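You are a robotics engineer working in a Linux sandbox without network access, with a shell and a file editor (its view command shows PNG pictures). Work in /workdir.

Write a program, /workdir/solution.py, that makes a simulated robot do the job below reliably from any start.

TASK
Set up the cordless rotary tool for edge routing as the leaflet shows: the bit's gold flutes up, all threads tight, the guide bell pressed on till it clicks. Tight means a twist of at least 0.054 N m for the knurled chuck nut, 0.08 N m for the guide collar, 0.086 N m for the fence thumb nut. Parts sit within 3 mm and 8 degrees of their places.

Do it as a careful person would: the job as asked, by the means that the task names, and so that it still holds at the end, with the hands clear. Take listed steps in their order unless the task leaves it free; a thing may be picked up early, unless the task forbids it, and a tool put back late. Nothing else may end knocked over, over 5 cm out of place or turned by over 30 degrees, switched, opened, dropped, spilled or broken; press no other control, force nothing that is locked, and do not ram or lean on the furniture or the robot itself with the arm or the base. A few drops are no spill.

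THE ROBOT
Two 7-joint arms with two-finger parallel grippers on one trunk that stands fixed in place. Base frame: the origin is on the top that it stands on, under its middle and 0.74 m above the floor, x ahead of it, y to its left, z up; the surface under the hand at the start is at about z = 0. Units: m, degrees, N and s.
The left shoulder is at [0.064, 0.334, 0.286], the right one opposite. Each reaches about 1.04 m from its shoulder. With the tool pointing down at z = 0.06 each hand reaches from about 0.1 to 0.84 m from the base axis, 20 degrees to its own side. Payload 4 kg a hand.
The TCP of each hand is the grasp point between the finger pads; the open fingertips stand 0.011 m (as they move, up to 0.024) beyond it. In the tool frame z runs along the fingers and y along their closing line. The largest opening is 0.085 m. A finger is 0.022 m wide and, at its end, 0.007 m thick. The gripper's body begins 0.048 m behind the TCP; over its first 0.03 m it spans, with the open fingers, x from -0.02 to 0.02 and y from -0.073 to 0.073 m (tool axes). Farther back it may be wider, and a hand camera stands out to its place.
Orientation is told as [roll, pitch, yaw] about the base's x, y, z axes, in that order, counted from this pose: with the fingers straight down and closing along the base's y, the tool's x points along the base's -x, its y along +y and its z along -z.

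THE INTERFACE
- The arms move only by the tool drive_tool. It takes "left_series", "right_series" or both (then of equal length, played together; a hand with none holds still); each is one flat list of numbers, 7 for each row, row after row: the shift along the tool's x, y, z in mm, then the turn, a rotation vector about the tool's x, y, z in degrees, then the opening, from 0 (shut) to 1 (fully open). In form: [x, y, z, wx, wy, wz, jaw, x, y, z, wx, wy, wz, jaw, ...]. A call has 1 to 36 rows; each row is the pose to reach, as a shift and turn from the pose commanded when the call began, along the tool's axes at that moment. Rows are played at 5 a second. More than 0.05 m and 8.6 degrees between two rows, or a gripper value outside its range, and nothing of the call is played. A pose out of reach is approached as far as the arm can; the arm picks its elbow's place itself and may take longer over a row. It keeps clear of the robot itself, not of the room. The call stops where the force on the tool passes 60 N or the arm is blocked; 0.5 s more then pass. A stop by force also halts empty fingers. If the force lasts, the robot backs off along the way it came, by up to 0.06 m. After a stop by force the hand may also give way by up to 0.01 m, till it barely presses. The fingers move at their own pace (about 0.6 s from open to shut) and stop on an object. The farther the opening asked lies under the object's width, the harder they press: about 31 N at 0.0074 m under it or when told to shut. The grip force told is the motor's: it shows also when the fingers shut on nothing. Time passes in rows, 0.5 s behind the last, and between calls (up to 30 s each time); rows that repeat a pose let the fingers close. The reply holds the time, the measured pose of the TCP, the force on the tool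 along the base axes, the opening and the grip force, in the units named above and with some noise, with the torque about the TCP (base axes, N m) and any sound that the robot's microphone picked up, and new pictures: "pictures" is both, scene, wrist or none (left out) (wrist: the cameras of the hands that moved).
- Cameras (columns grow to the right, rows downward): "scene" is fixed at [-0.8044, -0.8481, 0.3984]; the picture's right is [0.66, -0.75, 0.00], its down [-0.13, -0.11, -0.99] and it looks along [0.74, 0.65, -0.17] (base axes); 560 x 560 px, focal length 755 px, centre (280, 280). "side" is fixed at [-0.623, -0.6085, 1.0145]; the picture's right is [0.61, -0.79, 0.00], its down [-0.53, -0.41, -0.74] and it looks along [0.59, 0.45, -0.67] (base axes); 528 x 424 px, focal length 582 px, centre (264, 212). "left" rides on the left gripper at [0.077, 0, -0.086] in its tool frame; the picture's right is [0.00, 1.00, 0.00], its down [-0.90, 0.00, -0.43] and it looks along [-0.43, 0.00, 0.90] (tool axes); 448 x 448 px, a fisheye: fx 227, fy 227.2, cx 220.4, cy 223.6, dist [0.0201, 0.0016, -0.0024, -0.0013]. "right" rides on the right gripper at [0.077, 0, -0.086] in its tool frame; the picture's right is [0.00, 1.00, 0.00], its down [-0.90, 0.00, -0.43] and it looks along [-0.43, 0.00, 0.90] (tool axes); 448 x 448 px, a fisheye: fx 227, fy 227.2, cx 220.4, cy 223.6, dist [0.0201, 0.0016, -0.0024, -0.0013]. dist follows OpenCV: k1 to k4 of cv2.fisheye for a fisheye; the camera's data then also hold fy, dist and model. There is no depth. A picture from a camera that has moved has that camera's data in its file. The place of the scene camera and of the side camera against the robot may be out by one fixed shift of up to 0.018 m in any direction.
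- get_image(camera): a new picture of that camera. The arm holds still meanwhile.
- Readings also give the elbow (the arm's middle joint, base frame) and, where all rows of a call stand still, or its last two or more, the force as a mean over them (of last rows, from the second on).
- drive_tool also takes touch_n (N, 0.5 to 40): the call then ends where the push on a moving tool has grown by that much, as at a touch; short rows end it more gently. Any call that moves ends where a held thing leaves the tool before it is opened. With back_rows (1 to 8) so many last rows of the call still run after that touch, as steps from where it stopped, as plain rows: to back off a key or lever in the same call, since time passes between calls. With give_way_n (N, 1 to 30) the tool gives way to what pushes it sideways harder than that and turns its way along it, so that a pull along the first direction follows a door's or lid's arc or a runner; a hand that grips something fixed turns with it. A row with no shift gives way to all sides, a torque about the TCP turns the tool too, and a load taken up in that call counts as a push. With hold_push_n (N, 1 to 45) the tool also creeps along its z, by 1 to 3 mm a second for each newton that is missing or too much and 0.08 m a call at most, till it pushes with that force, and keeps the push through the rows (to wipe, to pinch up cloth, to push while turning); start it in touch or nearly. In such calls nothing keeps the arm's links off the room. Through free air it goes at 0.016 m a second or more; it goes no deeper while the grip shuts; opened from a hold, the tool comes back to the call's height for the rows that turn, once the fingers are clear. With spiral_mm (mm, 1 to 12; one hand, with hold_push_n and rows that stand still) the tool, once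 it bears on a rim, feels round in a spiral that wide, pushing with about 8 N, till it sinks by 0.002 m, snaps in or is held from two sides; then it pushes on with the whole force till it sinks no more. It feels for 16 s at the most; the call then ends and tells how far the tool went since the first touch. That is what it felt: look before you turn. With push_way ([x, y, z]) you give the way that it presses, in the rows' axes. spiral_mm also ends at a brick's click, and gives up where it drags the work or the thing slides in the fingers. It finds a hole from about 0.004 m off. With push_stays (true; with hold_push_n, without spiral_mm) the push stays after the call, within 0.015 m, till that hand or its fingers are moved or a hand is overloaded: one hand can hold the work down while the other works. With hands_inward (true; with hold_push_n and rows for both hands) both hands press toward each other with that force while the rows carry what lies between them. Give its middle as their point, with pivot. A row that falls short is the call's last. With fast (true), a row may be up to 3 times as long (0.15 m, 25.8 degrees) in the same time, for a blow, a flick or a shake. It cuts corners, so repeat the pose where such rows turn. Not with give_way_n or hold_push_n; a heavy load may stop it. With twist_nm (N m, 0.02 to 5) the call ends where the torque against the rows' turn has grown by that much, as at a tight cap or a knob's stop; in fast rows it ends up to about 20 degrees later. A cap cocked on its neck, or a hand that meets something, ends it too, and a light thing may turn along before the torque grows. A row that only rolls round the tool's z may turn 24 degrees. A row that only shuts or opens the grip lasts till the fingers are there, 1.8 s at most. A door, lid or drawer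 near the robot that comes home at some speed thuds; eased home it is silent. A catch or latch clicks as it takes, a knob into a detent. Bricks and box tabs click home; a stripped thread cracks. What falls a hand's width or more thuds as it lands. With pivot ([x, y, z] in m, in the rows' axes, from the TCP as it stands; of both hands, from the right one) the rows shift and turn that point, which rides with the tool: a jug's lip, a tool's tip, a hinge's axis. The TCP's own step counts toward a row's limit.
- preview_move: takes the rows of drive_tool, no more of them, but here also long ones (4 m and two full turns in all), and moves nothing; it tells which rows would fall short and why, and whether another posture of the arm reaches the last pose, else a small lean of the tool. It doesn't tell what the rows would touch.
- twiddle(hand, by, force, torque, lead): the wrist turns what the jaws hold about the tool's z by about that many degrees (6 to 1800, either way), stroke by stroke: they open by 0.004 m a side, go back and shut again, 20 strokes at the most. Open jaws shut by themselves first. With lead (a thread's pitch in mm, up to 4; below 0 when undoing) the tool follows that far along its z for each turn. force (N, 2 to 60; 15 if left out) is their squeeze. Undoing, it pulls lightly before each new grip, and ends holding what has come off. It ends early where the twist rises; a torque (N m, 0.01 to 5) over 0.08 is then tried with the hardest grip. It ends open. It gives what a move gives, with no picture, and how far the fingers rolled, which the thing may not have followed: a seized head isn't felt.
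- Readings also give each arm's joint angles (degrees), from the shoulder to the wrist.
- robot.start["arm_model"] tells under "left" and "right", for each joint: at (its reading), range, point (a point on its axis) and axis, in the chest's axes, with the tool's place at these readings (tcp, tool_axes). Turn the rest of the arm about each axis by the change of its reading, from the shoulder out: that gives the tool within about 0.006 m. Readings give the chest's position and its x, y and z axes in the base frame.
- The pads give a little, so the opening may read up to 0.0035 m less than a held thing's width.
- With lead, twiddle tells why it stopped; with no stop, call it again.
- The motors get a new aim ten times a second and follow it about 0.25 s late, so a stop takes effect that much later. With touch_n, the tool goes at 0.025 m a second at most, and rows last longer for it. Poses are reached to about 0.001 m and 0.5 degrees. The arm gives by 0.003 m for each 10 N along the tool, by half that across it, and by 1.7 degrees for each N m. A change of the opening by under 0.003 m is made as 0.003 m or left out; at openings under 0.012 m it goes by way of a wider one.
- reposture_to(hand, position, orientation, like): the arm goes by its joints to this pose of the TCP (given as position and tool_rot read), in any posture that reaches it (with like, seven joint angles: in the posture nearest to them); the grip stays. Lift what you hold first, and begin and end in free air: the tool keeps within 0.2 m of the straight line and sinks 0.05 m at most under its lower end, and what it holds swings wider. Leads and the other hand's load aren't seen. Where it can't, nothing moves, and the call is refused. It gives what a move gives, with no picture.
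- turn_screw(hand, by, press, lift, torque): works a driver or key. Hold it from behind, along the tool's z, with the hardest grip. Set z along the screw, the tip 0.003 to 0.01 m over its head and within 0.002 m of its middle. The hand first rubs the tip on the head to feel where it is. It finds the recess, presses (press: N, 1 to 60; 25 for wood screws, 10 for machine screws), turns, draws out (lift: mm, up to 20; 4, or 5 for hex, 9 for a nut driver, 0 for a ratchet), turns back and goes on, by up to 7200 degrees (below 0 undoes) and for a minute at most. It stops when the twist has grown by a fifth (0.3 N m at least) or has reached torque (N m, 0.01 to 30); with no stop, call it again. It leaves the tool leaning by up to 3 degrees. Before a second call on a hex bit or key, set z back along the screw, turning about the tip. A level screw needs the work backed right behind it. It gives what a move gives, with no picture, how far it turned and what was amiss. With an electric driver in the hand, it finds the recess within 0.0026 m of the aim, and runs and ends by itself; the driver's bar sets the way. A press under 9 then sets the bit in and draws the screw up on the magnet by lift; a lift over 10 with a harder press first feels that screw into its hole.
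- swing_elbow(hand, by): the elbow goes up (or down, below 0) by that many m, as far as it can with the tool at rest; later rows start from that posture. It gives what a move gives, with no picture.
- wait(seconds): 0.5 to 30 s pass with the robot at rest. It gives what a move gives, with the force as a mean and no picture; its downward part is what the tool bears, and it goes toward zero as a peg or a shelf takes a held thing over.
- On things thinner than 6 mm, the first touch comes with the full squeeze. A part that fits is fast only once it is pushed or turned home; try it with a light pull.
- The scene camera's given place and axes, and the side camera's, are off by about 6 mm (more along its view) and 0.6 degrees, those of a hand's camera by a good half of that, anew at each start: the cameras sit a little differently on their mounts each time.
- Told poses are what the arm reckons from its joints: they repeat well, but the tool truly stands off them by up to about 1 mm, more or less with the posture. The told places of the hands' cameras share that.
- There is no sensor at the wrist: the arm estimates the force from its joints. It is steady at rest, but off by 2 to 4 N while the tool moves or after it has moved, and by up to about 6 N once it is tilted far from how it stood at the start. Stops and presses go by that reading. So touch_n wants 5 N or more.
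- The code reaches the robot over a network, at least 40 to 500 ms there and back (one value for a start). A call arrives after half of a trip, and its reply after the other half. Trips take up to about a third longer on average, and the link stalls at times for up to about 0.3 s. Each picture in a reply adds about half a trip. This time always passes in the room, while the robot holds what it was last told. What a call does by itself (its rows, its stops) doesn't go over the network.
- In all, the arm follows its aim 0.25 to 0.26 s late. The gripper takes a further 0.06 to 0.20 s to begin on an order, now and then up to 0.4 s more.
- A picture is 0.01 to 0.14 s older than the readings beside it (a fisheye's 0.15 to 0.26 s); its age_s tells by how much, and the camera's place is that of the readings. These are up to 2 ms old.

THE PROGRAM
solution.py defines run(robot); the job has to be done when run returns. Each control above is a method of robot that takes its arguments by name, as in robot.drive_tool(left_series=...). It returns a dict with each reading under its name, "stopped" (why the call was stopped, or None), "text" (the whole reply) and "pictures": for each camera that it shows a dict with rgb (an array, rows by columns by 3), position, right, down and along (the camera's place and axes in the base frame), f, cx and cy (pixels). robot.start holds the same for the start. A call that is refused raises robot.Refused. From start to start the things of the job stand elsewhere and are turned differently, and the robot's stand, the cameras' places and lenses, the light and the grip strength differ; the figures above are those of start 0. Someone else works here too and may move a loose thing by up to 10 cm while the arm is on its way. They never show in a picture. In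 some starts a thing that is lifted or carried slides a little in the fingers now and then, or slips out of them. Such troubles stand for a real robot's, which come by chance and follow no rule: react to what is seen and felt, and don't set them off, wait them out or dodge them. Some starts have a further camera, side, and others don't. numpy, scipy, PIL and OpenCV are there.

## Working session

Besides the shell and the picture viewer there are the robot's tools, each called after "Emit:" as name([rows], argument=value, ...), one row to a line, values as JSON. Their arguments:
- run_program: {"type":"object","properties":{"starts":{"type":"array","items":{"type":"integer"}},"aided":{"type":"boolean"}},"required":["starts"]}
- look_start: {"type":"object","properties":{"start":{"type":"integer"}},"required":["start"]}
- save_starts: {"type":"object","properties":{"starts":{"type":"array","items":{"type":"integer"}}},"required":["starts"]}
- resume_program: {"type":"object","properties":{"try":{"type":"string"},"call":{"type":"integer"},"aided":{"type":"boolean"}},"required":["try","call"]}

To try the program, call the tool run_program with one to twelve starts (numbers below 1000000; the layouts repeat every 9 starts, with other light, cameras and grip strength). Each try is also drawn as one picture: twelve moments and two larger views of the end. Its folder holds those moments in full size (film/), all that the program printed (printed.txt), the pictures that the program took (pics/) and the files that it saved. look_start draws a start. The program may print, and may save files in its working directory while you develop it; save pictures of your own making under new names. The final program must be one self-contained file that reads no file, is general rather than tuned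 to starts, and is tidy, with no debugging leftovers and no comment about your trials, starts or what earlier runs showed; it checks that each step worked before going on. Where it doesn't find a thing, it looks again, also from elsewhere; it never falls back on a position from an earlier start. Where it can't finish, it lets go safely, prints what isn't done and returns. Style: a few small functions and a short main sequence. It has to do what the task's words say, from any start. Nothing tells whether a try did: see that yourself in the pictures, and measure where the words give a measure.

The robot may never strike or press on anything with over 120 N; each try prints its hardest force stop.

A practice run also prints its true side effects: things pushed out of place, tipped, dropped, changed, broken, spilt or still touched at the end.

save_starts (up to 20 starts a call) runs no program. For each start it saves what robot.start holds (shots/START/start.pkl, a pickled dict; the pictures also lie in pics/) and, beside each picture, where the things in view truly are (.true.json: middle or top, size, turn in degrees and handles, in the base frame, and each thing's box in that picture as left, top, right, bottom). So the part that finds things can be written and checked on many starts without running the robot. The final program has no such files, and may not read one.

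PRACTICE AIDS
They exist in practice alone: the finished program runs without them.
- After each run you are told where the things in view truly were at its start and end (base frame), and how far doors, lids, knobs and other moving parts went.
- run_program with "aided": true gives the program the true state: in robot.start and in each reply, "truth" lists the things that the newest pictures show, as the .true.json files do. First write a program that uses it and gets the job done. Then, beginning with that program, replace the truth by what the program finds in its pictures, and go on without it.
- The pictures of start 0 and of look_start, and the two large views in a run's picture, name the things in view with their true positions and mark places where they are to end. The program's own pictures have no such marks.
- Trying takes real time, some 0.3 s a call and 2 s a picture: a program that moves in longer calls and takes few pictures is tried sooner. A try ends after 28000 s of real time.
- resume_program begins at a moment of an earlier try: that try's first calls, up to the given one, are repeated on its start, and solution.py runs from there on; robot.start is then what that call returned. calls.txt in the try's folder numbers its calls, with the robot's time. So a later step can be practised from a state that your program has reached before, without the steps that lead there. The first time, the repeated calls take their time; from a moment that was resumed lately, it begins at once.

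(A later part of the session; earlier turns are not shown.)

```bash
cd /workdir && sed -n 288,492p src/4_steps.py
```

```text
    """Sets of poses in which a standing part can be gripped: upright ones first, then ever more leaning ones."""
    for leans in choices:
        step = 15 if not part.turns else 90 if part is FENCE and leans[0] else 360
        headings = wrapped(pose[3] + np.arange(0, 360, step), hand.ahead)
        yield [grip_pose(part, pose, heading, lean) for heading, lean in product(headings, leans)
               if part.turns or abs(heading - hand.facing) <= 135]


def righting_grips(hand, bench, part, pose, clutter, most_crowding):
    """The poses in which a fallen part can be gripped so that the hand can then turn it upright."""
    grips = [fallen_grip(bench, part, pose, 1.5 * MM, wrapped(pose[3] + turn, hand.ahead), lean)
             for turn, lean in zip((0, 180), part.leans) if pose[4] == part.tilt]
    return [grip for grip in grips if grip is not None and crowding(hand, clutter, grip) < most_crowding]


def fallen_grips(hand, bench, part, pose, clutter):
    """Sets of poses in which a fallen part can be gripped: those that can right it first, then ones to move it by."""
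    yield righting_grips(hand, bench, part, pose, clutter, 0.25)
    for bite, lean, turn in product((3 * MM, 1.5 * MM), (0, 27, 38), np.arange(0, part.askew + 1, 15)):
        headings = {*wrapped(pose[3] + np.array([turn, -turn, 180 + turn, 180 - turn]), hand.ahead)}
        grips = [fallen_grip(bench, part, pose, bite, *way) for way in product(headings, {lean, -lean}, part.slides)]
        yield [grip for grip in grips if grip is not None]


def hover_over(part, grip):
    return backed_off(grip, max(HOVER_Z, grip[2] + (0.05 if part.tilt else 0.035)))


def way_to(hand, bench, part, grip, margin):
    """The poses from which the hand looks at a part before it grips it, and a clear route there; or None."""
    hover = hover_over(part, grip)
    if part.tilt:
        choices = [[upright(hover)]]
    else:
        choices = [[shifted(hover, turn=by) for by in turns] for turns in ((-35, 35), (60, 0), (-60, 0)) if not grip[4]]
    for looks in [*choices, [hover]]:
        route = bench.approach(hand, [*looks, hover], grip, part.jaw, margin)
        if route:
            return looks, route
    return None


def reach_for(hand, bench, part, pose, clutter, choices):
    """Takes the hand over a part for the best of the grips. Returns it, and the poses from which to look first."""
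    step_out(hand, bench, hand.jaw)
    for margin, grips in product((4 * MM, -MM), choices):  # the spheres round the hand have some room to spare
        grips = [grip for grip in grips if hand.can_turn_to(grip[3]) and not bench.has_failed(grip)]
        for grip in sorted(grips, key=lambda grip: grip_cost(hand, bench, part, pose, clutter, grip))[:8]:
            way = way_to(hand, bench, part, grip, margin)
            if way:
                looks, route = way
                hand.follow(route)
                return grip, looks
    bench.failed_grips.clear()
    raise Unfinished(f"the {part.name} is where the hand cannot get at it")


# ---------------------------------------------------------------- picking up and putting in

PECKS = [0.33 * MM * count ** 0.5 * np.array([np.cos(2.4 * count), np.sin(2.4 * count)]) for count in range(90)]


@dataclass
class Hold:
    """A part in the hand."""
    part: Part
    origin: np.ndarray    # where it was, with the hand's heading and its tilt toward that
    point: np.ndarray     # the part's own origin, in the tool's axes
    lean: float           # of the hand when the part is upright

    def hand_at(self, pose):
        """The hand's pose that puts the part at a pose."""
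        lean = self.lean + with_lean(pose)[4]
        return np.r_[pose[:3] - tool_axes([*pose[:4], lean]) @ self.point, pose[3], lean]

    def frees_foot(self):
        """Whether the fingers leave a fallen part's foot free once it is turned upright."""
        tips = self.hand_at(np.r_[0, 0, self.part.height, 0])[2] - tip_depth(self.lean)
        return abs(self.origin[4]) == self.part.tilt and abs(self.lean) < 66 and tips > self.part.floor - 1.5 * MM

    def can_stand(self):
        """Whether the hand can stand the part on the top."""
        return not self.part.tilt or (self.frees_foot() and -58 < self.lean < 36)


def held_pose(hand):
    return np.r_[hand.position + hand.axes @ hand.hold.point, hand.aim[3]]


def hold_at(hand, part, pose, origin):
    """The hold on a part that has a pose between the fingers, which centre it."""
    x, y, z = hand.axes.T @ (pose[:3] - hand.position)
    point = np.array([x, np.copysign(part.aside, y) if part.tilt else 0, z])
    return Hold(part, origin, point, hand.aim[4] - tilt_along(pose, hand.aim[3]))


def fits_grip(hand, part):
    return 0.75 * part.width - 1.5 * MM < hand.width < (part.jaw if part.tilt else part.width + 2.5 * MM)


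def shows_at(view, part, pose):
    """Whether a part is still at a pose. One view does not tell it for the bit, nor for a fallen part."""
    if part is BIT or part.tilt:
        return True
    seen = sight(view, part, pose, 4 * MM)
    return seen is not None and apart(seen, pose) < 3.5 * MM


def feel_hold(hand):
    """Makes sure that the fingers have not shut on nothing."""
    if not hand.holds():
        raise Unfinished(f"the {hand.hold.part.name} slipped out of the fingers")


def check_hold(hand):
    """Makes sure of the held part, and allows for a flat one that has slid or tipped between the fingers."""
    part, view, pose = hand.hold.part, hand.look(), held_pose(hand)
    feel_hold(hand)
    seen = sight_held(view, part, pose) if part.turns and not part.solids else None
    if not (fits_grip(hand, part) and (seen is not None or shows_at(view, part, pose))):
        raise Unfinished(f"the {part.name} has slid in the fingers")
    if seen is not None and (part.tilt or np.linalg.norm(seen[:3] - pose[:3]) > 3.5 * MM or abs(seen[4]) > 2.5):
        hand.hold = hold_at(hand, part, seen, hand.hold.origin)


def close_on(hand, part, grip):
    """Shuts the fingers at a grip pose and returns the width that they hold."""
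    hand.grip(part.jaw)
    hand.settle(grip)
    hand.grip(0)
    return hand.width


def feel_collet(hand, pose):
    """The collet's pose at the height where the shut fingertips feel it: they must not catch its sleeve."""
    above = hand.aim
    hand.grip(0)
    hand.ease(placed(above, z=pose[2] + FINGER_LENGTH - 6 * MM))
    felt = placed(pose, z=hand.position[2] - FINGER_LENGTH)
    hand.go(above)
    hand.grip(COLLET.jaw)
    if abs(felt[2] - pose[2]) > 4.5 * MM:
        raise Unfinished("the collet is not felt where it was seen")
    return felt


def close_on_flats(hand, part, pose, grip):
    """Grips an eight-sided part by two flats, where the grip is narrowest."""
    first, turned = (close_on(hand, part, grip_pose(part, pose, grip[3] + turn, grip[4])) for turn in (0, 22.5))
    if turned > first:
        close_on(hand, part, grip_pose(part, pose, *grip[3:]))


def take(hand, bench, part, pose, grip):
    """Closes the fingers on a part that the hand hovers over. Round one that lies, they press on the top meanwhile."""
    lying = part.tilt == 90
    hand.go(backed_off(grip, hand.aim[2]))
    hand.grip(part.jaw)
    hand.go(backed_off(grip, max(pose[2] + 0.033, grip[2] + 0.012)))
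    if not shows_at(hand.look(), part, pose):
        raise Unfinished(f"the {part.name} has been moved")
    bench.failed_grips.append(grip)
    felt = feel_collet(hand, pose) if part is COLLET and bench.is_on_rack(pose[:3]) and not grip[4] else pose
    grip = shifted(grip, z=felt[2] - pose[2])
    if lying:
        hand.settle(shifted(grip, z=5 * MM))
    hand.ease(shifted(grip, z=-6 * MM) if lying else grip)
    if hand.position[2] > grip[2] + 3 * MM:
        raise Unfinished(f"something is in the way beside the {part.name}")
    if lying:
        hand.move(shifted(hand.aim, z=-1.5 * MM))
        hand.grip(0)
    elif part is COLLET:
        close_on_flats(hand, part, felt, grip)
    else:
        close_on(hand, part, grip)
    if not fits_grip(hand, part):
        hand.grip(part.jaw)
        raise Unfinished(f"the fingers missed the {part.name}")
    bench.failed_grips.pop()
    hand.hold = hold_at(hand, part, pose, np.r_[pose[:3], hand.aim[3], tilt_along(pose, hand.aim[3])])


def carry(hand, bench, above):
    """Carries the held part low across the top, and lifts it only beside the tool."""
    over = np.r_[above[:3], hand.aim[3:]]
    for low in np.linspace(placed(over, z=hand.aim[2]), hand.aim, 25):
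        route = [low, placed(low, z=above[2]), over, placed(over, heading=above[3]), above]
        if (apart(low, bench.shaft) > 0.08 + hand.hold.part.width
                and bench.clearance(hand, [hand.aim, *route[:2]], hand.width) > 8 * MM
                and hand.can_follow(route, hand.jaw)):
            return hand.follow(route)
    step_out(hand, bench, hand.width)
    hand.travel(above)


def seating(hand, bench, part, goal):
    """The goal for the held part, with a heading that suits the hand; None if it has to be gripped anew first."""
    hold = hand.hold
    goal = placed(goal, goal[2] + hold.part.height - part.height, goal[3] if part.turns else hand.facing)
    if not hold.part.tilt:
        return goal if abs(hand.aim[4]) < 2 else None
    if not hold.frees_foot() or (part.turns and (hold.part.aside or hold.origin[4] < 0)):
        return None
    for turn in [0] if part.turns else sorted(range(-300, 301, 15), key=abs):
```

```bash
cd /workdir && cat dev/log.py dev/res.py dev/e2.py dev/f.sh dev/sum2.sh dev/sub.py dev/build.sh; ls runs/074_start90 runs/074_start83
```

```text
import pickle as _pk, time as _time
import builtins as _b
_LOG=open('log.txt','a',buffering=1)
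def print(*a,**k):
    _b.print(*a,file=_LOG)
    if a and str(a[0]).startswith(('Done','Not done')): _b.print(*a)
np.set_printoptions(precision=2,suppress=True,linewidth=260)
def _mm(p): return None if p is None else np.array(p,float)*([1e3]*3+[1]*(len(p)-3))
_N=[0]; _TRUTH={}; _HANDS=[]; _BENCH=[None]
class _Robot:
    def __init__(s,r): s._r=r; s.start=r.start; s.Refused=r.Refused
    def __getattr__(s,n):
        f=getattr(s._r,n)
        def g(**k):
            _N[0]+=1; r=f(**k)
            if n=='get_image': _note(r)
            if n=='preview_move': s.preview=r['text']
            return r
        return g
def _note(r):
    tr=r.get('truth')
    if not tr: return
    if isinstance(tr,dict): tr=tr.get('things',tr)
    held=[h for h in _HANDS if h.hold]
    for t in tr:
        c=np.array(t['centre']); key=t['name']; old=_TRUTH.setdefault(key,[])
        if held and held[0].hold.part.name in key and np.linalg.norm(c-held[0].position)<0.07:
            h=held[0]; print('    TRUE in hand',key,h.axes.T@(c-h.position)*1e3,'tilt',t['tilt'],'yaw',t['yaw']-h.aim[3],'w',h.width)
        elif not any(np.linalg.norm(c-o)<0.0012 for o in old):
            if old and not ('thumb' in key and len(old)==1): print('    TRUE moved',key,c*1e3,'yaw',t['yaw'],'tilt',t['tilt'])
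            old.append(c)
_read=Hand.read
def _r(self,reply):
    _read(self,reply); self.reply=reply; self.q=reply[self.side+'_joint angles']; self.force=reply[self.side+'_contact_force']
    if self not in _HANDS: _HANDS.append(self)
    x=[l for l in reply['text'].split('\n') if l and not l.startswith(('left_','right_','chest','t:','left joints','right joints','truth'))]
    if x and hasattr(self,'aim'): print('    ! #%d t=%.0f'%(_N[0],reply['t']),self.side[0],_mm(self.position),self.force,'w',self.width,' | '.join(x).replace('the force on the tool changed by as much as was asked; the commanded pose now lies on the row\'s line, as far along as the tool got','touch')[:230])
Hand.read=_r
def _wrap(owner,name,show):
    f=getattr(owner,name) if not isinstance(owner,dict) else owner[name]
    def g(*a,**k):
        r=f(*a,**k); show(r,*a,**k); return r
    if isinstance(owner,dict): owner[name]=g
    else: setattr(owner,name,g)
G=globals()
_wrap(G,'spot_standing',lambda r,v,p,*a,**k:print('    spot #%d'%_N[0],p.name,len(v),_mm(r[0]),'%.2f'%r[1]))
_wrap(G,'sight',lambda r,v,p,*a,**k:r is not None or print('    not sighted #%d'%_N[0],p.name))
_wrap(G,'sight_held',lambda r,v,p,g:print('    sight_held #%d'%_N[0],p.name,_mm(r),'expected',_mm(g)))
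_wrap(G,'suspects',lambda r,v,p,a:print('    suspects #%d'%_N[0],p.name,[_mm(x) for x in r]))
_wrap(G,'sight_closely',lambda r,v,p,a,*_:print('    sight_fallen #%d'%_N[0],p.name,_mm(a),r and (r[0].tilt,getattr(r[0],'aside',None),_mm(r[1]))))
_wrap(G,'hold_at',lambda r,*a:print('    hold',r.part.name,r.part.tilt,r.point*1e3,'lean',r.lean))
_wrap(G,'seating',lambda r,h,*a:h.hold.part.tilt and print('    seating',_mm(r)))
_wrap(Hand,'ease',lambda r,h,p:print('  ease',_mm(p),_mm(h.position)))
_wrap(G,'cross_flutes',lambda r,v,g:print('    flutes',_mm(r),'guess',_mm(g)))
_wrap(Hand,'triangulate',lambda r,h,p,s,g,sl:print('  tri',p.name,_mm(r),'guess',_mm(g),'mount',h.mount[:3]*1e3,np.degrees(h.mount[3:]),'each',*[_mm(x[1]) for x in s[:2]]))
_wrap(Hand,'settle',lambda r,h,pose:print('  settle #%d'%_N[0],_mm(pose),'miss',(h.position-pose[:3])*1e3,'q',np.round(h.q).astype(int)))
_wrap(Hand,'lower',lambda r,h,d:print('  lower',h.force,'top',_mm(held_pose(h)) if h.hold else ''))
_wrap(Hand,'move',lambda r,h,pose,*a,**k:r or print('  SHORT',_mm(pose),_mm(h.position),h.q))
_wrap(Hand,'can_follow',lambda r,h,path,jaw:r or print('    cannot follow',_mm(path[-1]),'z',[round(p[2],2) for p in path[:4]],h.robot.preview[28:130]))
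_wrap(G,'reach_for',lambda r,h,b,p,*a:print('  plan',p.name,_mm(r[0]),[float(l[3]) for l in r[1]]))
_wrap(G,'shows_neck',lambda r,v,g:print('  NECK',r,[p is not None and '%.2f'%spot([x],THUMB_NECK,p,.4*MM)[1] for x in v for p in [sight(x,THUMB_NUT,g,4*MM)]]))
_wrap(G,'plan_set_down',lambda r,*a:print('  free place #%d'%_N[0],_mm(r[-1])))
_wrap(G,'shows_at',lambda r,v,p,pose:print('  shows #%d'%_N[0],p.name,r,_mm(pose),[h.width for h in _HANDS]))
_wrap(Hand,'go',lambda r,h,*a,**k:h.elbow[0]>0.26 and print('    ELBOW',h.elbow,_mm(h.aim),np.round(h.q).astype(int)))
_wrap(Hand,'twiddle',lambda r,h,*a:print('    q',np.round(h.q).astype(int)))
_wrap(G,'find_tool',lambda _,h,r:(_BENCH.__setitem__(0,r),print('  pegs',*r.pegs*1e3,r.rack[3])))
_wrap(Bench,'add_leaflet',lambda r,b,*a:print('  leaflet',b.boxes[-1][0]*1e3,np.degrees(np.arctan2(b.boxes[-1][1][1,1],b.boxes[-1][1][0,1]))))
_wrap(G,'feel_collet',lambda r,h,p:print('  FELT dz %.2f'%((r[2]-p[2])*1e3)))
_wrap(Bench,'in_the_open',lambda r,b,h,p,j:apart(r,p)<1e-6 or print('  STEP OUT #%d'%_N[0],_mm(p),_mm(r)))
import sys as _sys
def _score(r,v,p,g,*a,**k):
    f=_sys._getframe(2)
    if f.f_code.co_name=='sight':
        n=[]
        while f and len(n)<9: n.append(f.f_code.co_name); f=f.f_back
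        print('    SCORE',p.name.replace(' ','_'),next((x for x in('check_hold','take','sight_on_tool','calibrate','pick_standing') if x in n),'?'),'%.2f'%(r[1]-p.least))
_wrap(G,'spot',_score)
_wrap(Hand,'grip',lambda r,h,o:o or print('  shut',h.width,_mm(h.position),h.force))
def _peek(h,*a):
    h.robot.get_image(camera=h.side)
_free=plan_set_down
def plan_set_down(h,*a):
    _peek(h); return _free(h,*a)
def _save(name,*objs):
    _pk.dump([{k:v for k,v in o.__dict__.items() if k not in('robot','reply')} if isinstance(o,(Hand,Bench)) else o for o in objs],open(name+'.state','wb'))
def _load(f,*objs):
    s=_pk.load(open(f,'rb'))
    for h,d in zip(objs,s): h.__dict__.update(d)
    return s[len(objs):]
_as=assemble
def assemble(l,r,b):
    for s in _as(l,r,b):
        print('== #%d t'%_N[0],max(l.reply['t'],r.reply['t']),'real',round(_time.time()-_T0))
        if _BENCH[0]: _save('s%d'%_N[0],l,r,_BENCH[0])
        yield s
_T0=_time.time()
_run=run
def run(robot):
    import traceback,resource
    try: _run(_Robot(robot))
    except Exception:
        t=traceback.format_exc(); print(t); _b.print('Traceback',t[-700:])
    print('maxrss MB',resource.getrusage(resource.RUSAGE_SELF).ru_maxrss//1024,'cpu',round(_time.process_time()))

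def resume_from(robot,state):
    left,right=Hand(robot,'left'),Hand(robot,'right'); bench=Bench.__new__(Bench)
    now=[dict(h.__dict__) for h in (left,right)]
    _load(state,left,right,bench)
    for h,d in zip((left,right),now):
        h.__dict__.update({k:v for k,v in d.items() if k not in('mount','mount_weight')}); h.jaw=h.width
    _BENCH[0]=bench
    return left,right,bench

def run(robot):
    robot=_Robot(robot)
    left,right,bench=resume_from(robot,'/workdir/runs/065_start78/s730.state')
    b=bench.boxes[-1]; bell=np.r_[b[0]-b[1]@[14*MM,0,5*MM],np.degrees(np.arctan2(b[1][1,0],b[1][0,0]))]
    print(_mm(bell))
    try: screw_on(left, bench, THUMB_NUT, shifted(bell, 45 * MM, -20*MM, 24 * MM), entry=6 * MM, travel=3.6 * MM, lead=0.7, torque=0.15); print('Done')
    except Unfinished as t: print('Not done',t)
    withdraw(left,bench); withdraw(right,bench)
#!/bin/bash
sed -E 's/ +/ /g; s/array//g; s/\[ /[/g; s/stops so far: [0-9]+(, the hardest at [0-9]+ N)?//; s/\(the readings.*//; s/ q \[.*//; s/hardest press of base, trunk or arm so far: [0-9]+ N//; s/head pan, tilt: \[[^]]*\]//; s/\. / /g; s/\.\]/]/g' | grep -v "w [0-9.]*[ |]*$\|cannot follow\|^ tri\|^ shows\|: touch$" | cut -c1-${1:-150}
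#!/bin/bash
# sum2.sh 046 [width]: trouble lines of each start
for d in /workdir/runs/$1_*; do echo "-- ${d##*/}"; grep "DROP\|Trying\|Done\|Not done\|Traceback\|Error\|leant\|passed its limit\|  hold .* \(90\|52\|78\) \|free place\|TRUE moved.*tilt [1-9][0-9]" $d/log.txt | /workdir/dev/f.sh 400 | sed -E 's/^ ?DROP #([0-9]+) (.*) leg (.) from.*/DROP#\1 \2 L\3/; s/Trying again: //; s/ TRUE moved [a-z ]+//; s/ yaw [-0-9.]+//; s/ hold [a-z ]+ ([0-9]+) .* lean ([-0-9]+).*/hold\1:\2/; s/ free place (#[0-9]+).*/aside\1/; s/the [a-z ]+ slipped out of the fingers./slip/; s/.*! (#[0-9]+).*(leant|passed its limit at [0-9]+).*/!\1 \2/' | uniq | tr '\n' ';' | cut -c1-${2:-600}; echo; done
P='/workdir/src/2_parts.py'; H='/workdir/src/3_hand.py'; S='/workdir/src/4_steps.py'; V='/workdir/src/1_vision.py'
def sub(f,a,b,n=1):
    s=open(f).read(); assert s.count(a)>=1,(f,a); assert n==0 or s.count(a)==n,(a,s.count(a)); open(f,'w').write(s.replace(a,b))
def between(f,a,b,new):
    s=open(f).read(); i=s.index(a); j=s.index(b,i+1) if b else len(s); open(f,'w').write(s[:i]+new+s[j:])
#!/bin/bash
cd /workdir; cat src/[0-9]_*.py > solution.py; for f in "$@"; do cat $f >> solution.py; done; python3 -c "import ast;ast.parse(open('solution.py').read())"
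runs/074_start83:
calls.txt
film
film.png
log.txt
pics
printed.txt
s119.state
s173.state
s241.state
s302.state
s401.state
s41.state
s490.state
solution.py

runs/074_start90:
calls.txt
film
film.png
log.txt
pics
printed.txt
s125.state
s185.state
s251.state
s313.state
s41.state
s417.state
solution.py
```

```bash
cd /workdir && awk '/== #417/,0' runs/074_start90/log.txt | cut -c1-230 | head -70; echo; awk '/== #490/,0' runs/074_start83/log.txt | cut -c1-230 | grep -v SCORE | head -40
```

```text
== #417 t 810.3 real 810
Step: fence
    spot #427 fence 2 [ 300.92 -310.7    10.   -117.  ] 0.96
    cannot follow [ 300.92 -310.7    21.   -117.      0.  ] z [np.float64(0.29), np.float64(0.29), np.float64(0.09), np.float64(0.09)] 
  plan fence [ 300.92 -310.7    21.   -117.      0.  ] [-152.0, -82.0]
    SCORE fence pick_standing -0.49
    not sighted #437 fence
    SCORE fence pick_standing -0.49
    not sighted #437 fence
Trying again: the fence is not where it should be.
    cannot follow [  90. -130.  290.  -90.    0.] z [np.float64(0.29), np.float64(0.29), np.float64(0.29)] 
    spot #449 fence 2 [ 139.45  -97.59   10.   -270.  ] 0.38
    spot #457 fence 2 [ 312.64 -388.32   10.   -114.  ] 0.94
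    cannot follow [ 314.72 -383.65   23.03   66.     15.  ] z [np.float64(0.29), np.float64(0.29), np.float64(0.12), np.float64(0.09)] 
    cannot follow [ 314.72 -383.65   23.03   66.     15.  ] z [np.float64(0.29), np.float64(0.29), np.float64(0.12), np.float64(0.09)] 
    cannot follow [ 314.72 -383.65   23.03   66.     15.  ] z [np.float64(0.29), np.float64(0.12), np.float64(0.09), np.float64(0.09)] row 8, 9, 10, 11, 12, 13 (row 8: joint 4 at its end (1 is at the shoulder); short by 0.033 m an
    cannot follow [ 314.72 -383.65   23.03   66.     15.  ] z [np.float64(0.29), np.float64(0.29), np.float64(0.12), np.float64(0.09)] row 8, 9, 10, 11, 12, 13 (row 8: joint 4 at its end (1 is at the shoulder); short by 0.033 m an
    cannot follow [ 314.72 -383.65   23.03   66.     15.  ] z [np.float64(0.29), np.float64(0.29), np.float64(0.12), np.float64(0.09)] row 8, 9, 10, 11, 12, 13 (row 8: joint 4 at its end (1 is at the shoulder); short by 0.033 m an
    cannot follow [ 314.72 -383.65   23.03   66.     15.  ] z [np.float64(0.29), np.float64(0.12), np.float64(0.09), np.float64(0.09)] row 8, 9, 10, 11, 12, 13 (row 8: joint 4 at its end (1 is at the shoulder); short by 0.033 m an
Trying again: the fence is where the hand cannot get at it.
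    spot #468 fence 2 [ 313.06 -388.53   10.   -114.  ] 0.94
    cannot follow [ 315.14 -383.86   23.03   66.     15.  ] z [np.float64(0.29), np.float64(0.29), np.float64(0.12), np.float64(0.09)] 
    cannot follow [ 315.14 -383.86   23.03   66.     15.  ] z [np.float64(0.29), np.float64(0.29), np.float64(0.12), np.float64(0.09)] 
    cannot follow [ 315.14 -383.86   23.03   66.     15.  ] z [np.float64(0.29), np.float64(0.12), np.float64(0.09), np.float64(0.09)] row 8, 9, 10, 11, 12, 13 (row 8: joint 4 at its end (1 is at the shoulder); short by 0.033 m an
    cannot follow [ 315.14 -383.86   23.03   66.     15.  ] z [np.float64(0.29), np.float64(0.29), np.float64(0.12), np.float64(0.09)] row 8, 9, 10, 11, 12, 13 (row 8: joint 4 at its end (1 is at the shoulder); short by 0.033 m an
    cannot follow [ 315.14 -383.86   23.03   66.     15.  ] z [np.float64(0.29), np.float64(0.29), np.float64(0.12), np.float64(0.09)] row 8, 9, 10, 11, 12, 13 (row 8: joint 4 at its end (1 is at the shoulder); short by 0.033 m an
    cannot follow [ 315.14 -383.86   23.03   66.     15.  ] z [np.float64(0.29), np.float64(0.12), np.float64(0.09), np.float64(0.09)] row 8, 9, 10, 11, 12, 13 (row 8: joint 4 at its end (1 is at the shoulder); short by 0.033 m an
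Trying again: the fence is where the hand cannot get at it.
    spot #479 fence 2 [ 312.61 -388.55   10.   -114.  ] 0.94
    cannot follow [ 314.69 -383.88   23.03   66.     15.  ] z [np.float64(0.29), np.float64(0.29), np.float64(0.12), np.float64(0.09)] 
    cannot follow [ 314.69 -383.88   23.03   66.     15.  ] z [np.float64(0.29), np.float64(0.29), np.float64(0.12), np.float64(0.09)] 
    cannot follow [ 314.69 -383.88   23.03   66.     15.  ] z [np.float64(0.29), np.float64(0.12), np.float64(0.09), np.float64(0.09)] row 8, 9, 10, 11, 12, 13 (row 8: joint 4 at its end (1 is at the shoulder); short by 0.033 m an
    cannot follow [ 314.69 -383.88   23.03   66.     15.  ] z [np.float64(0.29), np.float64(0.29), np.float64(0.12), np.float64(0.09)] row 8, 9, 10, 11, 12, 13 (row 8: joint 4 at its end (1 is at the shoulder); short by 0.033 m an
    cannot follow [ 314.69 -383.88   23.03   66.     15.  ] z [np.float64(0.29), np.float64(0.29), np.float64(0.12), np.float64(0.09)] row 8, 9, 10, 11, 12, 13 (row 8: joint 4 at its end (1 is at the shoulder); short by 0.033 m an
    cannot follow [ 314.69 -383.88   23.03   66.     15.  ] z [np.float64(0.29), np.float64(0.12), np.float64(0.09), np.float64(0.09)] row 8, 9, 10, 11, 12, 13 (row 8: joint 4 at its end (1 is at the shoulder); short by 0.033 m an
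Trying again: the fence is where the hand cannot get at it.
    spot #490 fence 2 [ 315.37 -388.68   10.   -117.  ] 0.97
    cannot follow [ 317.69 -384.12   23.03   63.     15.  ] z [np.float64(0.29), np.float64(0.29), np.float64(0.12), np.float64(0.09)] 
    cannot follow [ 317.69 -384.12   23.03   63.     15.  ] z [np.float64(0.29), np.float64(0.29), np.float64(0.12), np.float64(0.09)] 
    cannot follow [ 317.69 -384.12   23.03   63.     15.  ] z [np.float64(0.29), np.float64(0.12), np.float64(0.09), np.float64(0.09)] row 4, 5 (row 4: joint 4 at its end (1 is at the shoulder); short by 0.027 m and 20.0 degrees; 
Trying again: the fence is where the hand cannot get at it.
    spot #500 fence 2 [ 315.04 -387.99   10.   -117.  ] 0.97
    cannot follow [ 317.36 -383.43   23.03   63.     15.  ] z [np.float64(0.29), np.float64(0.29), np.float64(0.12), np.float64(0.09)] 
    cannot follow [ 317.36 -383.43   23.03   63.     15.  ] z [np.float64(0.29), np.float64(0.29), np.float64(0.12), np.float64(0.09)] 
    cannot follow [ 317.36 -383.43   23.03   63.     15.  ] z [np.float64(0.29), np.float64(0.12), np.float64(0.09), np.float64(0.09)] row 4, 5 (row 4: joint 4 at its end (1 is at the shoulder); short by 0.027 m and 20.0 degrees; 
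Trying again: the fence is where the hand cannot get at it.
    spot #510 fence 2 [ 139.57  -98.17   10.   -270.  ] 0.32
    spot #518 fence 2 [ 313.32 -388.59   10.   -114.  ] 0.93
    cannot follow [ 315.4  -383.92   23.03   66.     15.  ] z [np.float64(0.29), np.float64(0.29), np.float64(0.12), np.float64(0.09)] 
    cannot follow [ 315.4  -383.92   23.03   66.     15.  ] z [np.float64(0.29), np.float64(0.29), np.float64(0.12), np.float64(0.09)] 
    cannot follow [ 315.4  -383.92   23.03   66.     15.  ] z [np.float64(0.29), np.float64(0.12), np.float64(0.09), np.float64(0.09)] row 8, 9, 10, 11, 12, 13 (row 8: joint 4 at its end (1 is at the shoulder); short by 0.033 m an
    cannot follow [ 315.4  -383.92   23.03   66.     15.  ] z [np.float64(0.29), np.float64(0.29), np.float64(0.12), np.float64(0.09)] row 8, 9, 10, 11, 12, 13 (row 8: joint 4 at its end (1 is at the shoulder); short by 0.033 m an
    cannot follow [ 315.4  -383.92   23.03   66.     15.  ] z [np.float64(0.29), np.float64(0.29), np.float64(0.12), np.float64(0.09)] row 8, 9, 10, 11, 12, 13 (row 8: joint 4 at its end (1 is at the shoulder); short by 0.033 m an
    cannot follow [ 315.4  -383.92   23.03   66.     15.  ] z [np.float64(0.29), np.float64(0.12), np.float64(0.09), np.float64(0.09)] row 8, 9, 10, 11, 12, 13 (row 8: joint 4 at its end (1 is at the shoulder); short by 0.033 m an
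Trying again: the fence is where the hand cannot get at it.
    spot #529 fence 2 [-59.7    1.63  10.   -90.  ] 0.35
    spot #537 fence 2 [ 313.27 -388.24   10.   -114.  ] 0.93
    cannot follow [ 315.35 -383.57   23.03   66.     15.  ] z [np.float64(0.29), np.float64(0.29), np.float64(0.12), np.float64(0.09)] 
    cannot follow [ 315.35 -383.57   23.03   66.     15.  ] z [np.float64(0.29), np.float64(0.29), np.float64(0.12), np.float64(0.09)] 
    cannot follow [ 315.35 -383.57   23.03   66.     15.  ] z [np.float64(0.29), np.float64(0.12), np.float64(0.09), np.float64(0.09)] row 8, 9, 10, 11, 12, 13 (row 8: joint 4 at its end (1 is at the shoulder); short by 0.033 m an
    cannot follow [ 315.35 -383.57   23.03   66.     15.  ] z [np.float64(0.29), np.float64(0.29), np.float64(0.12), np.float64(0.09)] row 8, 9, 10, 11, 12, 13 (row 8: joint 4 at its end (1 is at the shoulder); short by 0.033 m an
    cannot follow [ 315.35 -383.57   23.03   66.     15.  ] z [np.float64(0.29), np.float64(0.29), np.float64(0.12), np.float64(0.09)] row 8, 9, 10, 11, 12, 13 (row 8: joint 4 at its end (1 is at the shoulder); short by 0.033 m an
    cannot follow [ 315.35 -383.57   23.03   66.     15.  ] z [np.float64(0.29), np.float64(0.12), np.float64(0.09), np.float64(0.09)] row 8, 9, 10, 11, 12, 13 (row 8: joint 4 at its end (1 is at the shoulder); short by 0.033 m an
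Trying again: the fence is where the hand cannot get at it.
    spot #548 fence 2 [ 138.87  -98.01   10.   -270.  ] 0.33
    spot #556 fence 2 [ 313.09 -387.91   10.   -114.  ] 0.93
    cannot follow [ 315.17 -383.24   23.03   66.     15.  ] z [np.float64(0.29), np.float64(0.29), np.float64(0.12), np.float64(0.09)] 
    cannot follow [ 315.17 -383.24   23.03   66.     15.  ] z [np.float64(0.29), np.float64(0.29), np.float64(0.12), np.float64(0.09)] 
    cannot follow [ 315.17 -383.24   23.03   66.     15.  ] z [np.float64(0.29), np.float64(0.12), np.float64(0.09), np.float64(0.09)] row 8, 9, 10, 11, 12, 13 (row 8: joint 4 at its end (1 is at the shoulder); short by 0.033 m an
    cannot follow [ 315.17 -383.24   23.03   66.     15.  ] z [np.float64(0.29), np.float64(0.29), np.float64(0.12), np.float64(0.09)] row 8, 9, 10, 11, 12, 13 (row 8: joint 4 at its end (1 is at the shoulder); short by 0.033 m an

== #490 t 938.6 real 967
Step: first thumb nut
    spot #500 thumb nut 2 [ -30.76 -253.74   14.    -90.  ] 0.95
    cannot follow [ -30.76 -253.74   26.5  -180.      0.  ] z [np.float64(0.29), np.float64(0.29), np.float64(0.09), np.float64(0.09)] row 4, 5, 6, 7, 8, 9 (row 4: the arm would meet the other arm; short by 0.066 m and 23.0 degree
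    cannot follow [ -30.76 -253.74   26.5  -180.      0.  ] z [np.float64(0.29), np.float64(0.29), np.float64(0.2), np.float64(0.09)] row 4, 5, 6, 7, 8, 9, 10 (row 4: the arm would meet the other arm; short by 0.034 m and 10.0 deg
    cannot follow [ -30.76 -253.74   26.5  -180.      0.  ] z [np.float64(0.29), np.float64(0.29), np.float64(0.12), np.float64(0.09)] row 4, 5, 6, 7, 8, 9, 10 (row 4: the arm would meet the other arm; short by 0.01 m and 2.0 degr
    cannot follow [ -30.76 -253.74   26.5  -165.      0.  ] z [np.float64(0.29), np.float64(0.29), np.float64(0.09), np.float64(0.09)] row 4, 5, 6, 7, 8, 9 (row 4: the arm would meet the other arm; short by 0.057 m and 16.0 degree
    cannot follow [ -30.76 -253.74   26.5  -165.      0.  ] z [np.float64(0.29), np.float64(0.29), np.float64(0.2), np.float64(0.09)] row 4, 5, 6, 7, 8, 9, 10 (row 4: the arm would meet the other arm; short by 0.023 m and 5.0 degr
    cannot follow [ -30.76 -253.74   26.5  -165.      0.  ] z [np.float64(0.29), np.float64(0.29), np.float64(0.12), np.float64(0.09)] row 5, 6, 7, 8, 9, 10 (row 5: the arm would meet the other arm; short by 0.067 m and 11.0 degre
  plan thumb nut [ -29.44 -248.8    28.53 -105.    -15.  ] [-105.0]
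  tri thumb nut [ -29.82 -251.99   14.    -90.  ] guess [ -30.76 -253.74   14.    -90.  ] mount [1.68 2.47 2.88] [-0.08  0.49  0.28] each [ -29.82 -251.99   14.    -90.  ]
  NECK False ['0.20']
  shows #518 thumb nut True [ -29.82 -251.99   14.    -90.  ] [0.0256, 0.0853]
  ease [ -28.49 -247.05   28.53 -105.    -15.  ] [ -27.7 -246.8   28.8]
  settle #524 [ -28.49 -247.05   28.53 -105.    -15.  ] miss [-0.21 -0.15 -0.33] q [ 91  48 -11  94  15  25  -5]
  shut 0.0155 [ -28.8 -247.3   28.3] [0.6, 0.4, -1.6]
    hold thumb nut 0.0 [ 0.95  0.   15.05] lean -15.0
  free place #528 [  -8.57 -207.34   28.29 -105.    -15.  ]
    ! #530 t=984 l [  -8.6 -206.7   28.2] [0.6, 0.4, 0.5] w 0.0155 stopped in row 7 (left hand): touch
    ! #531 t=985 l [  -8.7 -206.9   28.2] [0.9, 0.4, 0.0] w 0.0155 stopped in row 3 (left hand): touch
  ease [  -8.57 -207.34   24.29 -105.    -15.  ] [  -8.7 -206.9   28.2]
    ! #536 t=991 l [  -8.4 -207.3  108.4] [0.2, 0.9, -0.6] w 0.0252 left hand out of reach, approached as far as the arm can: row 1 (row 1: the arm would meet the other arm; short by 0.012 m and 0.0 degrees)
  SHORT [  -8.57 -207.34  120.   -105.      0.  ] [  -8.4 -207.3  108.4] [91.5, 42.6, -9.8, 82.8, 8.1, 54.7, 1.5]
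    ! #537 t=992 l [  -8.4 -207.3  108.4] [0.2, 1.0, -0.6] w 0.0252 left hand out of reach, approached as far as the arm can: row 1 (row 1: the arm would meet the other arm; short by 0.012 m and 1.0 degrees)
  SHORT [  -8.57 -207.34  120.   -105.      0.  ] [  -8.4 -207.3  108.4] [91.5, 42.6, -9.8, 82.8, 8.1, 54.7, 1.5]
Trying again: the left hand could not get to its place.
    ! #539 t=994 l [  -8.3 -207.3  108.4] [0.2, 1.0, -0.7] w 0.0252 left hand out of reach, approached as far as the arm can: row 1 (row 1: the arm would meet the other arm; short by 0.012 m and 0.0 degrees)
  SHORT [  -8.57 -207.34  120.   -105.      0.  ] [  -8.3 -207.3  108.4] [91.5, 42.6, -9.8, 82.8, 8.1, 54.7, 1.5]
    ! #540 t=995 l [  -8.4 -207.3  108.4] [0.2, 1.0, -0.6] w 0.0252 left hand out of reach, approached as far as the arm can: row 1 (row 1: the arm would meet the other arm; short by 0.012 m and 1.0 degrees)
  SHORT [  -8.57 -207.34  120.   -105.      0.  ] [  -8.4 -207.3  108.4] [91.5, 42.6, -9.8, 82.8, 8.1, 54.7, 1.5]
Trying again: the left hand could not get to its place.
    ! #542 t=997 l [  -8.3 -207.3  108.4] [0.2, 1.1, -0.6] w 0.0252 left hand out of reach, approached as far as the arm can: row 1 (row 1: the arm would meet the other arm; short by 0.012 m and 0.0 degrees)
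  SHORT [  -8.57 -207.34  120.   -105.      0.  ] [  -8.3 -207.3  108.4] [91.5, 42.6, -9.8, 82.8, 8.1, 54.7, 1.5]
    ! #543 t=998 l [  -8.4 -207.3  108.4] [0.1, 1.1, -0.5] w 0.0252 left hand out of reach, approached as far as the arm can: row 1 (row 1: the arm would meet the other arm; short by 0.012 m and 1.0 degrees)
  SHORT [  -8.57 -207.34  120.   -105.      0.  ] [  -8.4 -207.3  108.4] [91.5, 42.6, -9.8, 82.8, 8.1, 54.7, 1.5]
Trying again: the left hand could not get to its place.
    ! #545 t=1000 l [  -8.3 -207.3  108.4] [0.3, 1.1, -0.6] w 0.0252 left hand out of reach, approached as far as the arm can: row 1 (row 1: the arm would meet the other arm; short by 0.012 m and 0.0 degrees)
  SHORT [  -8.57 -207.34  120.   -105.      0.  ] [  -8.3 -207.3  108.4] [91.5, 42.6, -9.8, 82.8, 8.1, 54.7, 1.5]
    ! #546 t=1001 l [  -8.4 -207.3  108.4] [0.2, 1.0, -0.5] w 0.0252 left hand out of reach, approached as far as the arm can: row 1 (row 1: the arm would meet the other arm; short by 0.012 m and 1.0 degrees)
  SHORT [  -8.57 -207.34  120.   -105.      0.  ] [  -8.4 -207.3  108.4] [91.5, 42.6, -9.8, 82.8, 8.1, 54.7, 1.5]
```

View /workdir/runs/074_start90/film.png

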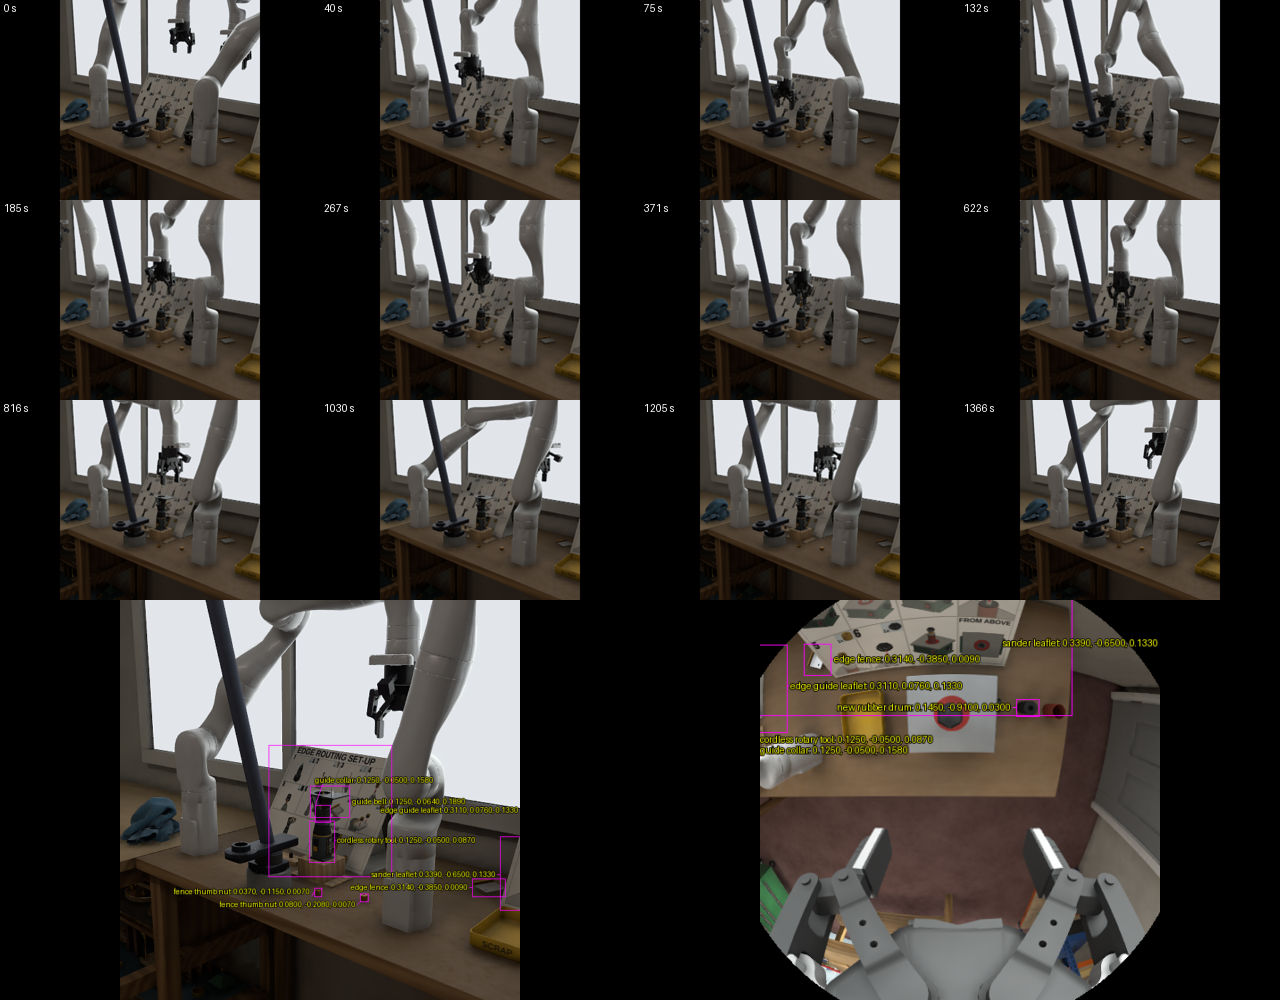

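```bash
cd /workdir && cat src/2_parts.py | sed -n 1,130p
```

```text
# ---------------------------------------------------------------- the parts

@dataclass(eq=False)
class Part:
    name: str
    outline: object       # of its top face; the bit has none and is told by its flutes
    height: float         # of that face above its foot
    width: float = 0.0    # between the fingers
    reach: float = 0.0    # height of the TCP above that face when gripping
    least: float = 0.6    # score from which it counts as seen
    glare: float = 0.0    # how much less than that a single close view may score
    turns: bool = False   # whether its heading matters
    gold: float = 0.0     # radius of a golden patch round its origin
    vague: float = 1.0    # how much less exactly than a plain ring its outline is found
    ahead: float = 0.0    # how far it is gripped from the middle of that face, along its heading
    solids: tuple = ()    # convex pieces, where it is told by their silhouettes instead
    faces: tuple = ()     # further level faces that help to tell it
    tilt: float = 0.0     # how far it has fallen over toward its heading
    spare: float = 0.01   # how much wider than it the fingers open
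    stubby: bool = False  # whether it is so short that its patch of tone tells its heading better than its edges

    @property
    def jaw(self):
        """The opening with which the fingers go round it."""
        return self.width + self.spare

    def edges(self, pose, eye):
        """The outline that shows from eye when the part has that pose."""
        eye = (eye - pose[:3]) @ spin(*pose[3:])
        if self.solids:
            far_first = sorted(self.solids, key=lambda solid: -np.linalg.norm(solid[0].mean(0) - eye))
            return np.vstack([silhouette(*solid, eye) for solid in far_first])
        outline = self.outline.copy()
        outline[:, 2] -= outline[:, 7] * (np.cross(eye - outline[:, :3], outline[:, 3:6])[:, 2] > 0)
        return outline


def rings(hole, rim, brighter=0):
    return np.vstack([circle(hole, 1), circle(rim, brighter)])


STAND = Part("tool stand", np.vstack([box(-42, 42, 42, -1), box(-23, 23, 23, 1)]), 46 * MM, least=0.42, turns=True,
             faces=(Part("foot plate", box(-65, 65, 41, -1), 6 * MM), Part("tool body", circle(21.5, 1), 113 * MM)))
RACK = Part("rack", box(-85, 85, 20, -1), 12 * MM, turns=True)
LEAFLET = Part("leaflet", None, 0.0, turns=True, solids=[(block((0, 2), (-210, 210), (0, 100)), 0)])
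SHAFT = Part("tool shaft", rings(2.7, 4.1, -1), 167 * MM)
COLLET = Part("collet", rings(1.8, 3.5), 20 * MM, 7 * MM, 17.8 * MM, least=0.5, gold=3.5 * MM)
BIT = Part("bit", None, 58 * MM, 3.2 * MM, -8 * MM, least=0.15)
CHUCK_NUT = Part("chuck nut", rings(1.7, 5.9), 22 * MM, 15 * MM, 8 * MM, least=0.62, glare=0.14)
CHUCK_TOP = replace(CHUCK_NUT, outline=circle(5.9, -1, count=36), glare=0.02)
COLLAR = Part("guide collar", rings(10, 13.6), 33 * MM, 30 * MM, 3 * MM, least=0.5, glare=0.1)
BELL = Part("guide bell", np.vstack([circle(29, arc=(55, 310), count=32, wall=3), circle(19, count=32),
                                     sides([(21, -29), (56, -29), (56, 29), (21, 29)], wall=3)]),
            53 * MM, 58 * MM, -3 * MM, least=0.52, turns=True, vague=2, ahead=11.5 * MM)
FENCE = Part("fence", np.vstack([circle(2.45, 1, (13, side), count=12) for side in (-20, 20)] + [box(-19, 24, 29, -1)]),
             10 * MM, 58 * MM, 11 * MM, turns=True)
FENCE_TOP = replace(FENCE, outline=box(-19, 24, 29, -1), vague=8)
THUMB_NUT = Part("thumb nut", rings(2, 7.6), 14 * MM, 16 * MM, 12.5 * MM, least=0.52, gold=7.6 * MM)
THUMB_NECK = Part("thumb nut's neck", circle(4.5), 14 * MM, least=0.38)  # shows only when the nut is upside down
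ON_TOOL = {CHUCK_NUT: CHUCK_TOP, FENCE: FENCE_TOP}  # parts whose holes are filled once they are fitted


@dataclass(eq=False)
class Fallen(Part):
    """A part that has fallen over. Its origin is on its axis, and the TCP's place is told from there."""
    tone: object = goldness   # by which it stands out from the top
    lies: float = 0.0         # height of its origin above the top
    aside: float = 0.0        # how far it is gripped to the left of its origin
    floor: float = 1.5 * MM   # how near to its foot the fingertips may come
    askew: float = 0.0        # how far off its axis the hand may be turned, to grip it just for moving it
    slides: tuple = (0,)      # how far from the usual place it may be gripped for that
    leans: tuple = (27, -35)  # of a hand that is to right it, turned as it is and the other way


def fallen(part, tilt, lies, height, solids, **changes):
    """A part on its side, from its pieces' heights above its foot, and the heights of its origin. Sizes in mm."""
    solids = [(corners - [0, 0, height * MM], brighter) for corners, brighter in solids]
    shape = Fallen(part.name, None, height * MM, part.width, least=0.55, turns=True, solids=solids, tilt=tilt)
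    return replace(shape, lies=lies * MM, **changes)


def bell_on_side(side):
    """The bell lying with its plate to the left (1) or right (-1). It is gripped by its upper stud."""
    plate = np.vstack([drum(29, 50, 53), block((21, 56), (-29, 29), (50, 53))])
    solids = [(corners @ spin(90 * side).T, -1) for corners in (plate, drum(18, 17, 50, 25), drum(18, 0, 17))]
    return fallen(BELL, 78, 26, 38, solids, tone=darkness, least=0.45, width=4 * MM, spare=0.018,
                  ahead=-32 * MM, aside=45 * MM * side, reach=24 * MM, floor=54.5 * MM, leans=(29, -49))


SHORT = {"stubby": True, "least": 0.45, "spare": 0.02, "askew": 90, "slides": (0, -8 * MM, 8 * MM)}
FALLEN = {
    COLLET: [fallen(COLLET, 90, 3.3, 11, [(drum(3.5, 12, 20), -1), (drum(2.7, 0, 12), -1)], **SHORT)],
    BIT: [fallen(BIT, 90, 1.6, 46, [(drum(1.6, 34, 58), -1), (drum(1.6, 0, 34), 1)], floor=23 * MM,
                 least=0.7, spare=9 * MM, askew=30, slides=np.arange(0, -41, -8) * MM, leans=(38, -38))],
    CHUCK_NUT: [fallen(CHUCK_NUT, 90, 7.3, 9, [(drum(7.5, 0, 17), -1), (drum(6.2, 17, 22), 1)], **SHORT)],
    COLLAR: [fallen(COLLAR, 90, 15.5, 19, [(drum(15, 4, 33), -1), (drum(16.5, 0, 4), -1)], tone=darkness,
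                    floor=6 * MM, **SHORT)],
    BELL: [Fallen(**{**vars(BELL), "tilt": 52}, tone=darkness, lies=47.6 * MM, leans=(16, -36)),
           bell_on_side(1), bell_on_side(-1)],
    THUMB_NUT: [fallen(THUMB_NUT, 90, 7.8, 9, [(drum(8, 4, 14), -1), (drum(4.5, 0, 4), -1)],
                       leans=(34, -35), **SHORT)]}
IN_PLAN = np.diag([MM, MM, MM, 1, 1])[[0, 1, 3]]  # the ways in which a pose can change on a level plane


def score_maps(view, part, poses, cells, cell):
    """For each of the poses, which differ in heading, how well the part fits at each cell round it."""
    if part is BIT:
        yield flute_scores(view, poses[0], cells, cell)
        return
    shapes = [cast(part.edges(pose, view.position), pose, view.position) for pose in poses]
    margin = int(np.abs(np.vstack(shapes)[:, :2]).max() / cell) + 2
    image, seen = view.plan(poses[0], cells + margin, cell)
    fields, scores = (image[..., 0], patch_scores) if part.stubby else (edge_fields(image, seen), outline_scores)
    penalty = paleness(view, poses[0], cells, cell, part.gold) if part.gold else 0
    faces = [score_maps(view, face, [placed(pose, face.height) for pose in poses], cells, cell) for face in part.faces]
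    for shape, *others in zip(shapes, *faces):
        yield np.mean([scores(fields, shape, margin, cell) - penalty, *others], axis=0)


def spot(views, part, guess, reach, turn=10, allowed=None):
    """The best pose for a part near guess that all views agree on, and its score."""
    poses = [shifted(guess, turn=by) for by in (np.arange(-turn, turn + 1, 3) if part.turns else [0])]
    size = 0 if part is BIT else np.linalg.norm(part.edges(guess, views[0].position)[:, :3], axis=1).max()
    cell = max(0.5 * min(view.pixel_size(guess) for view in views), size / 45)
    cells = int(reach / cell) + 1
    points = grid(guess, cells, cell)
    barred = 10 * ~allowed(points) if allowed else 0
    finds = []
```

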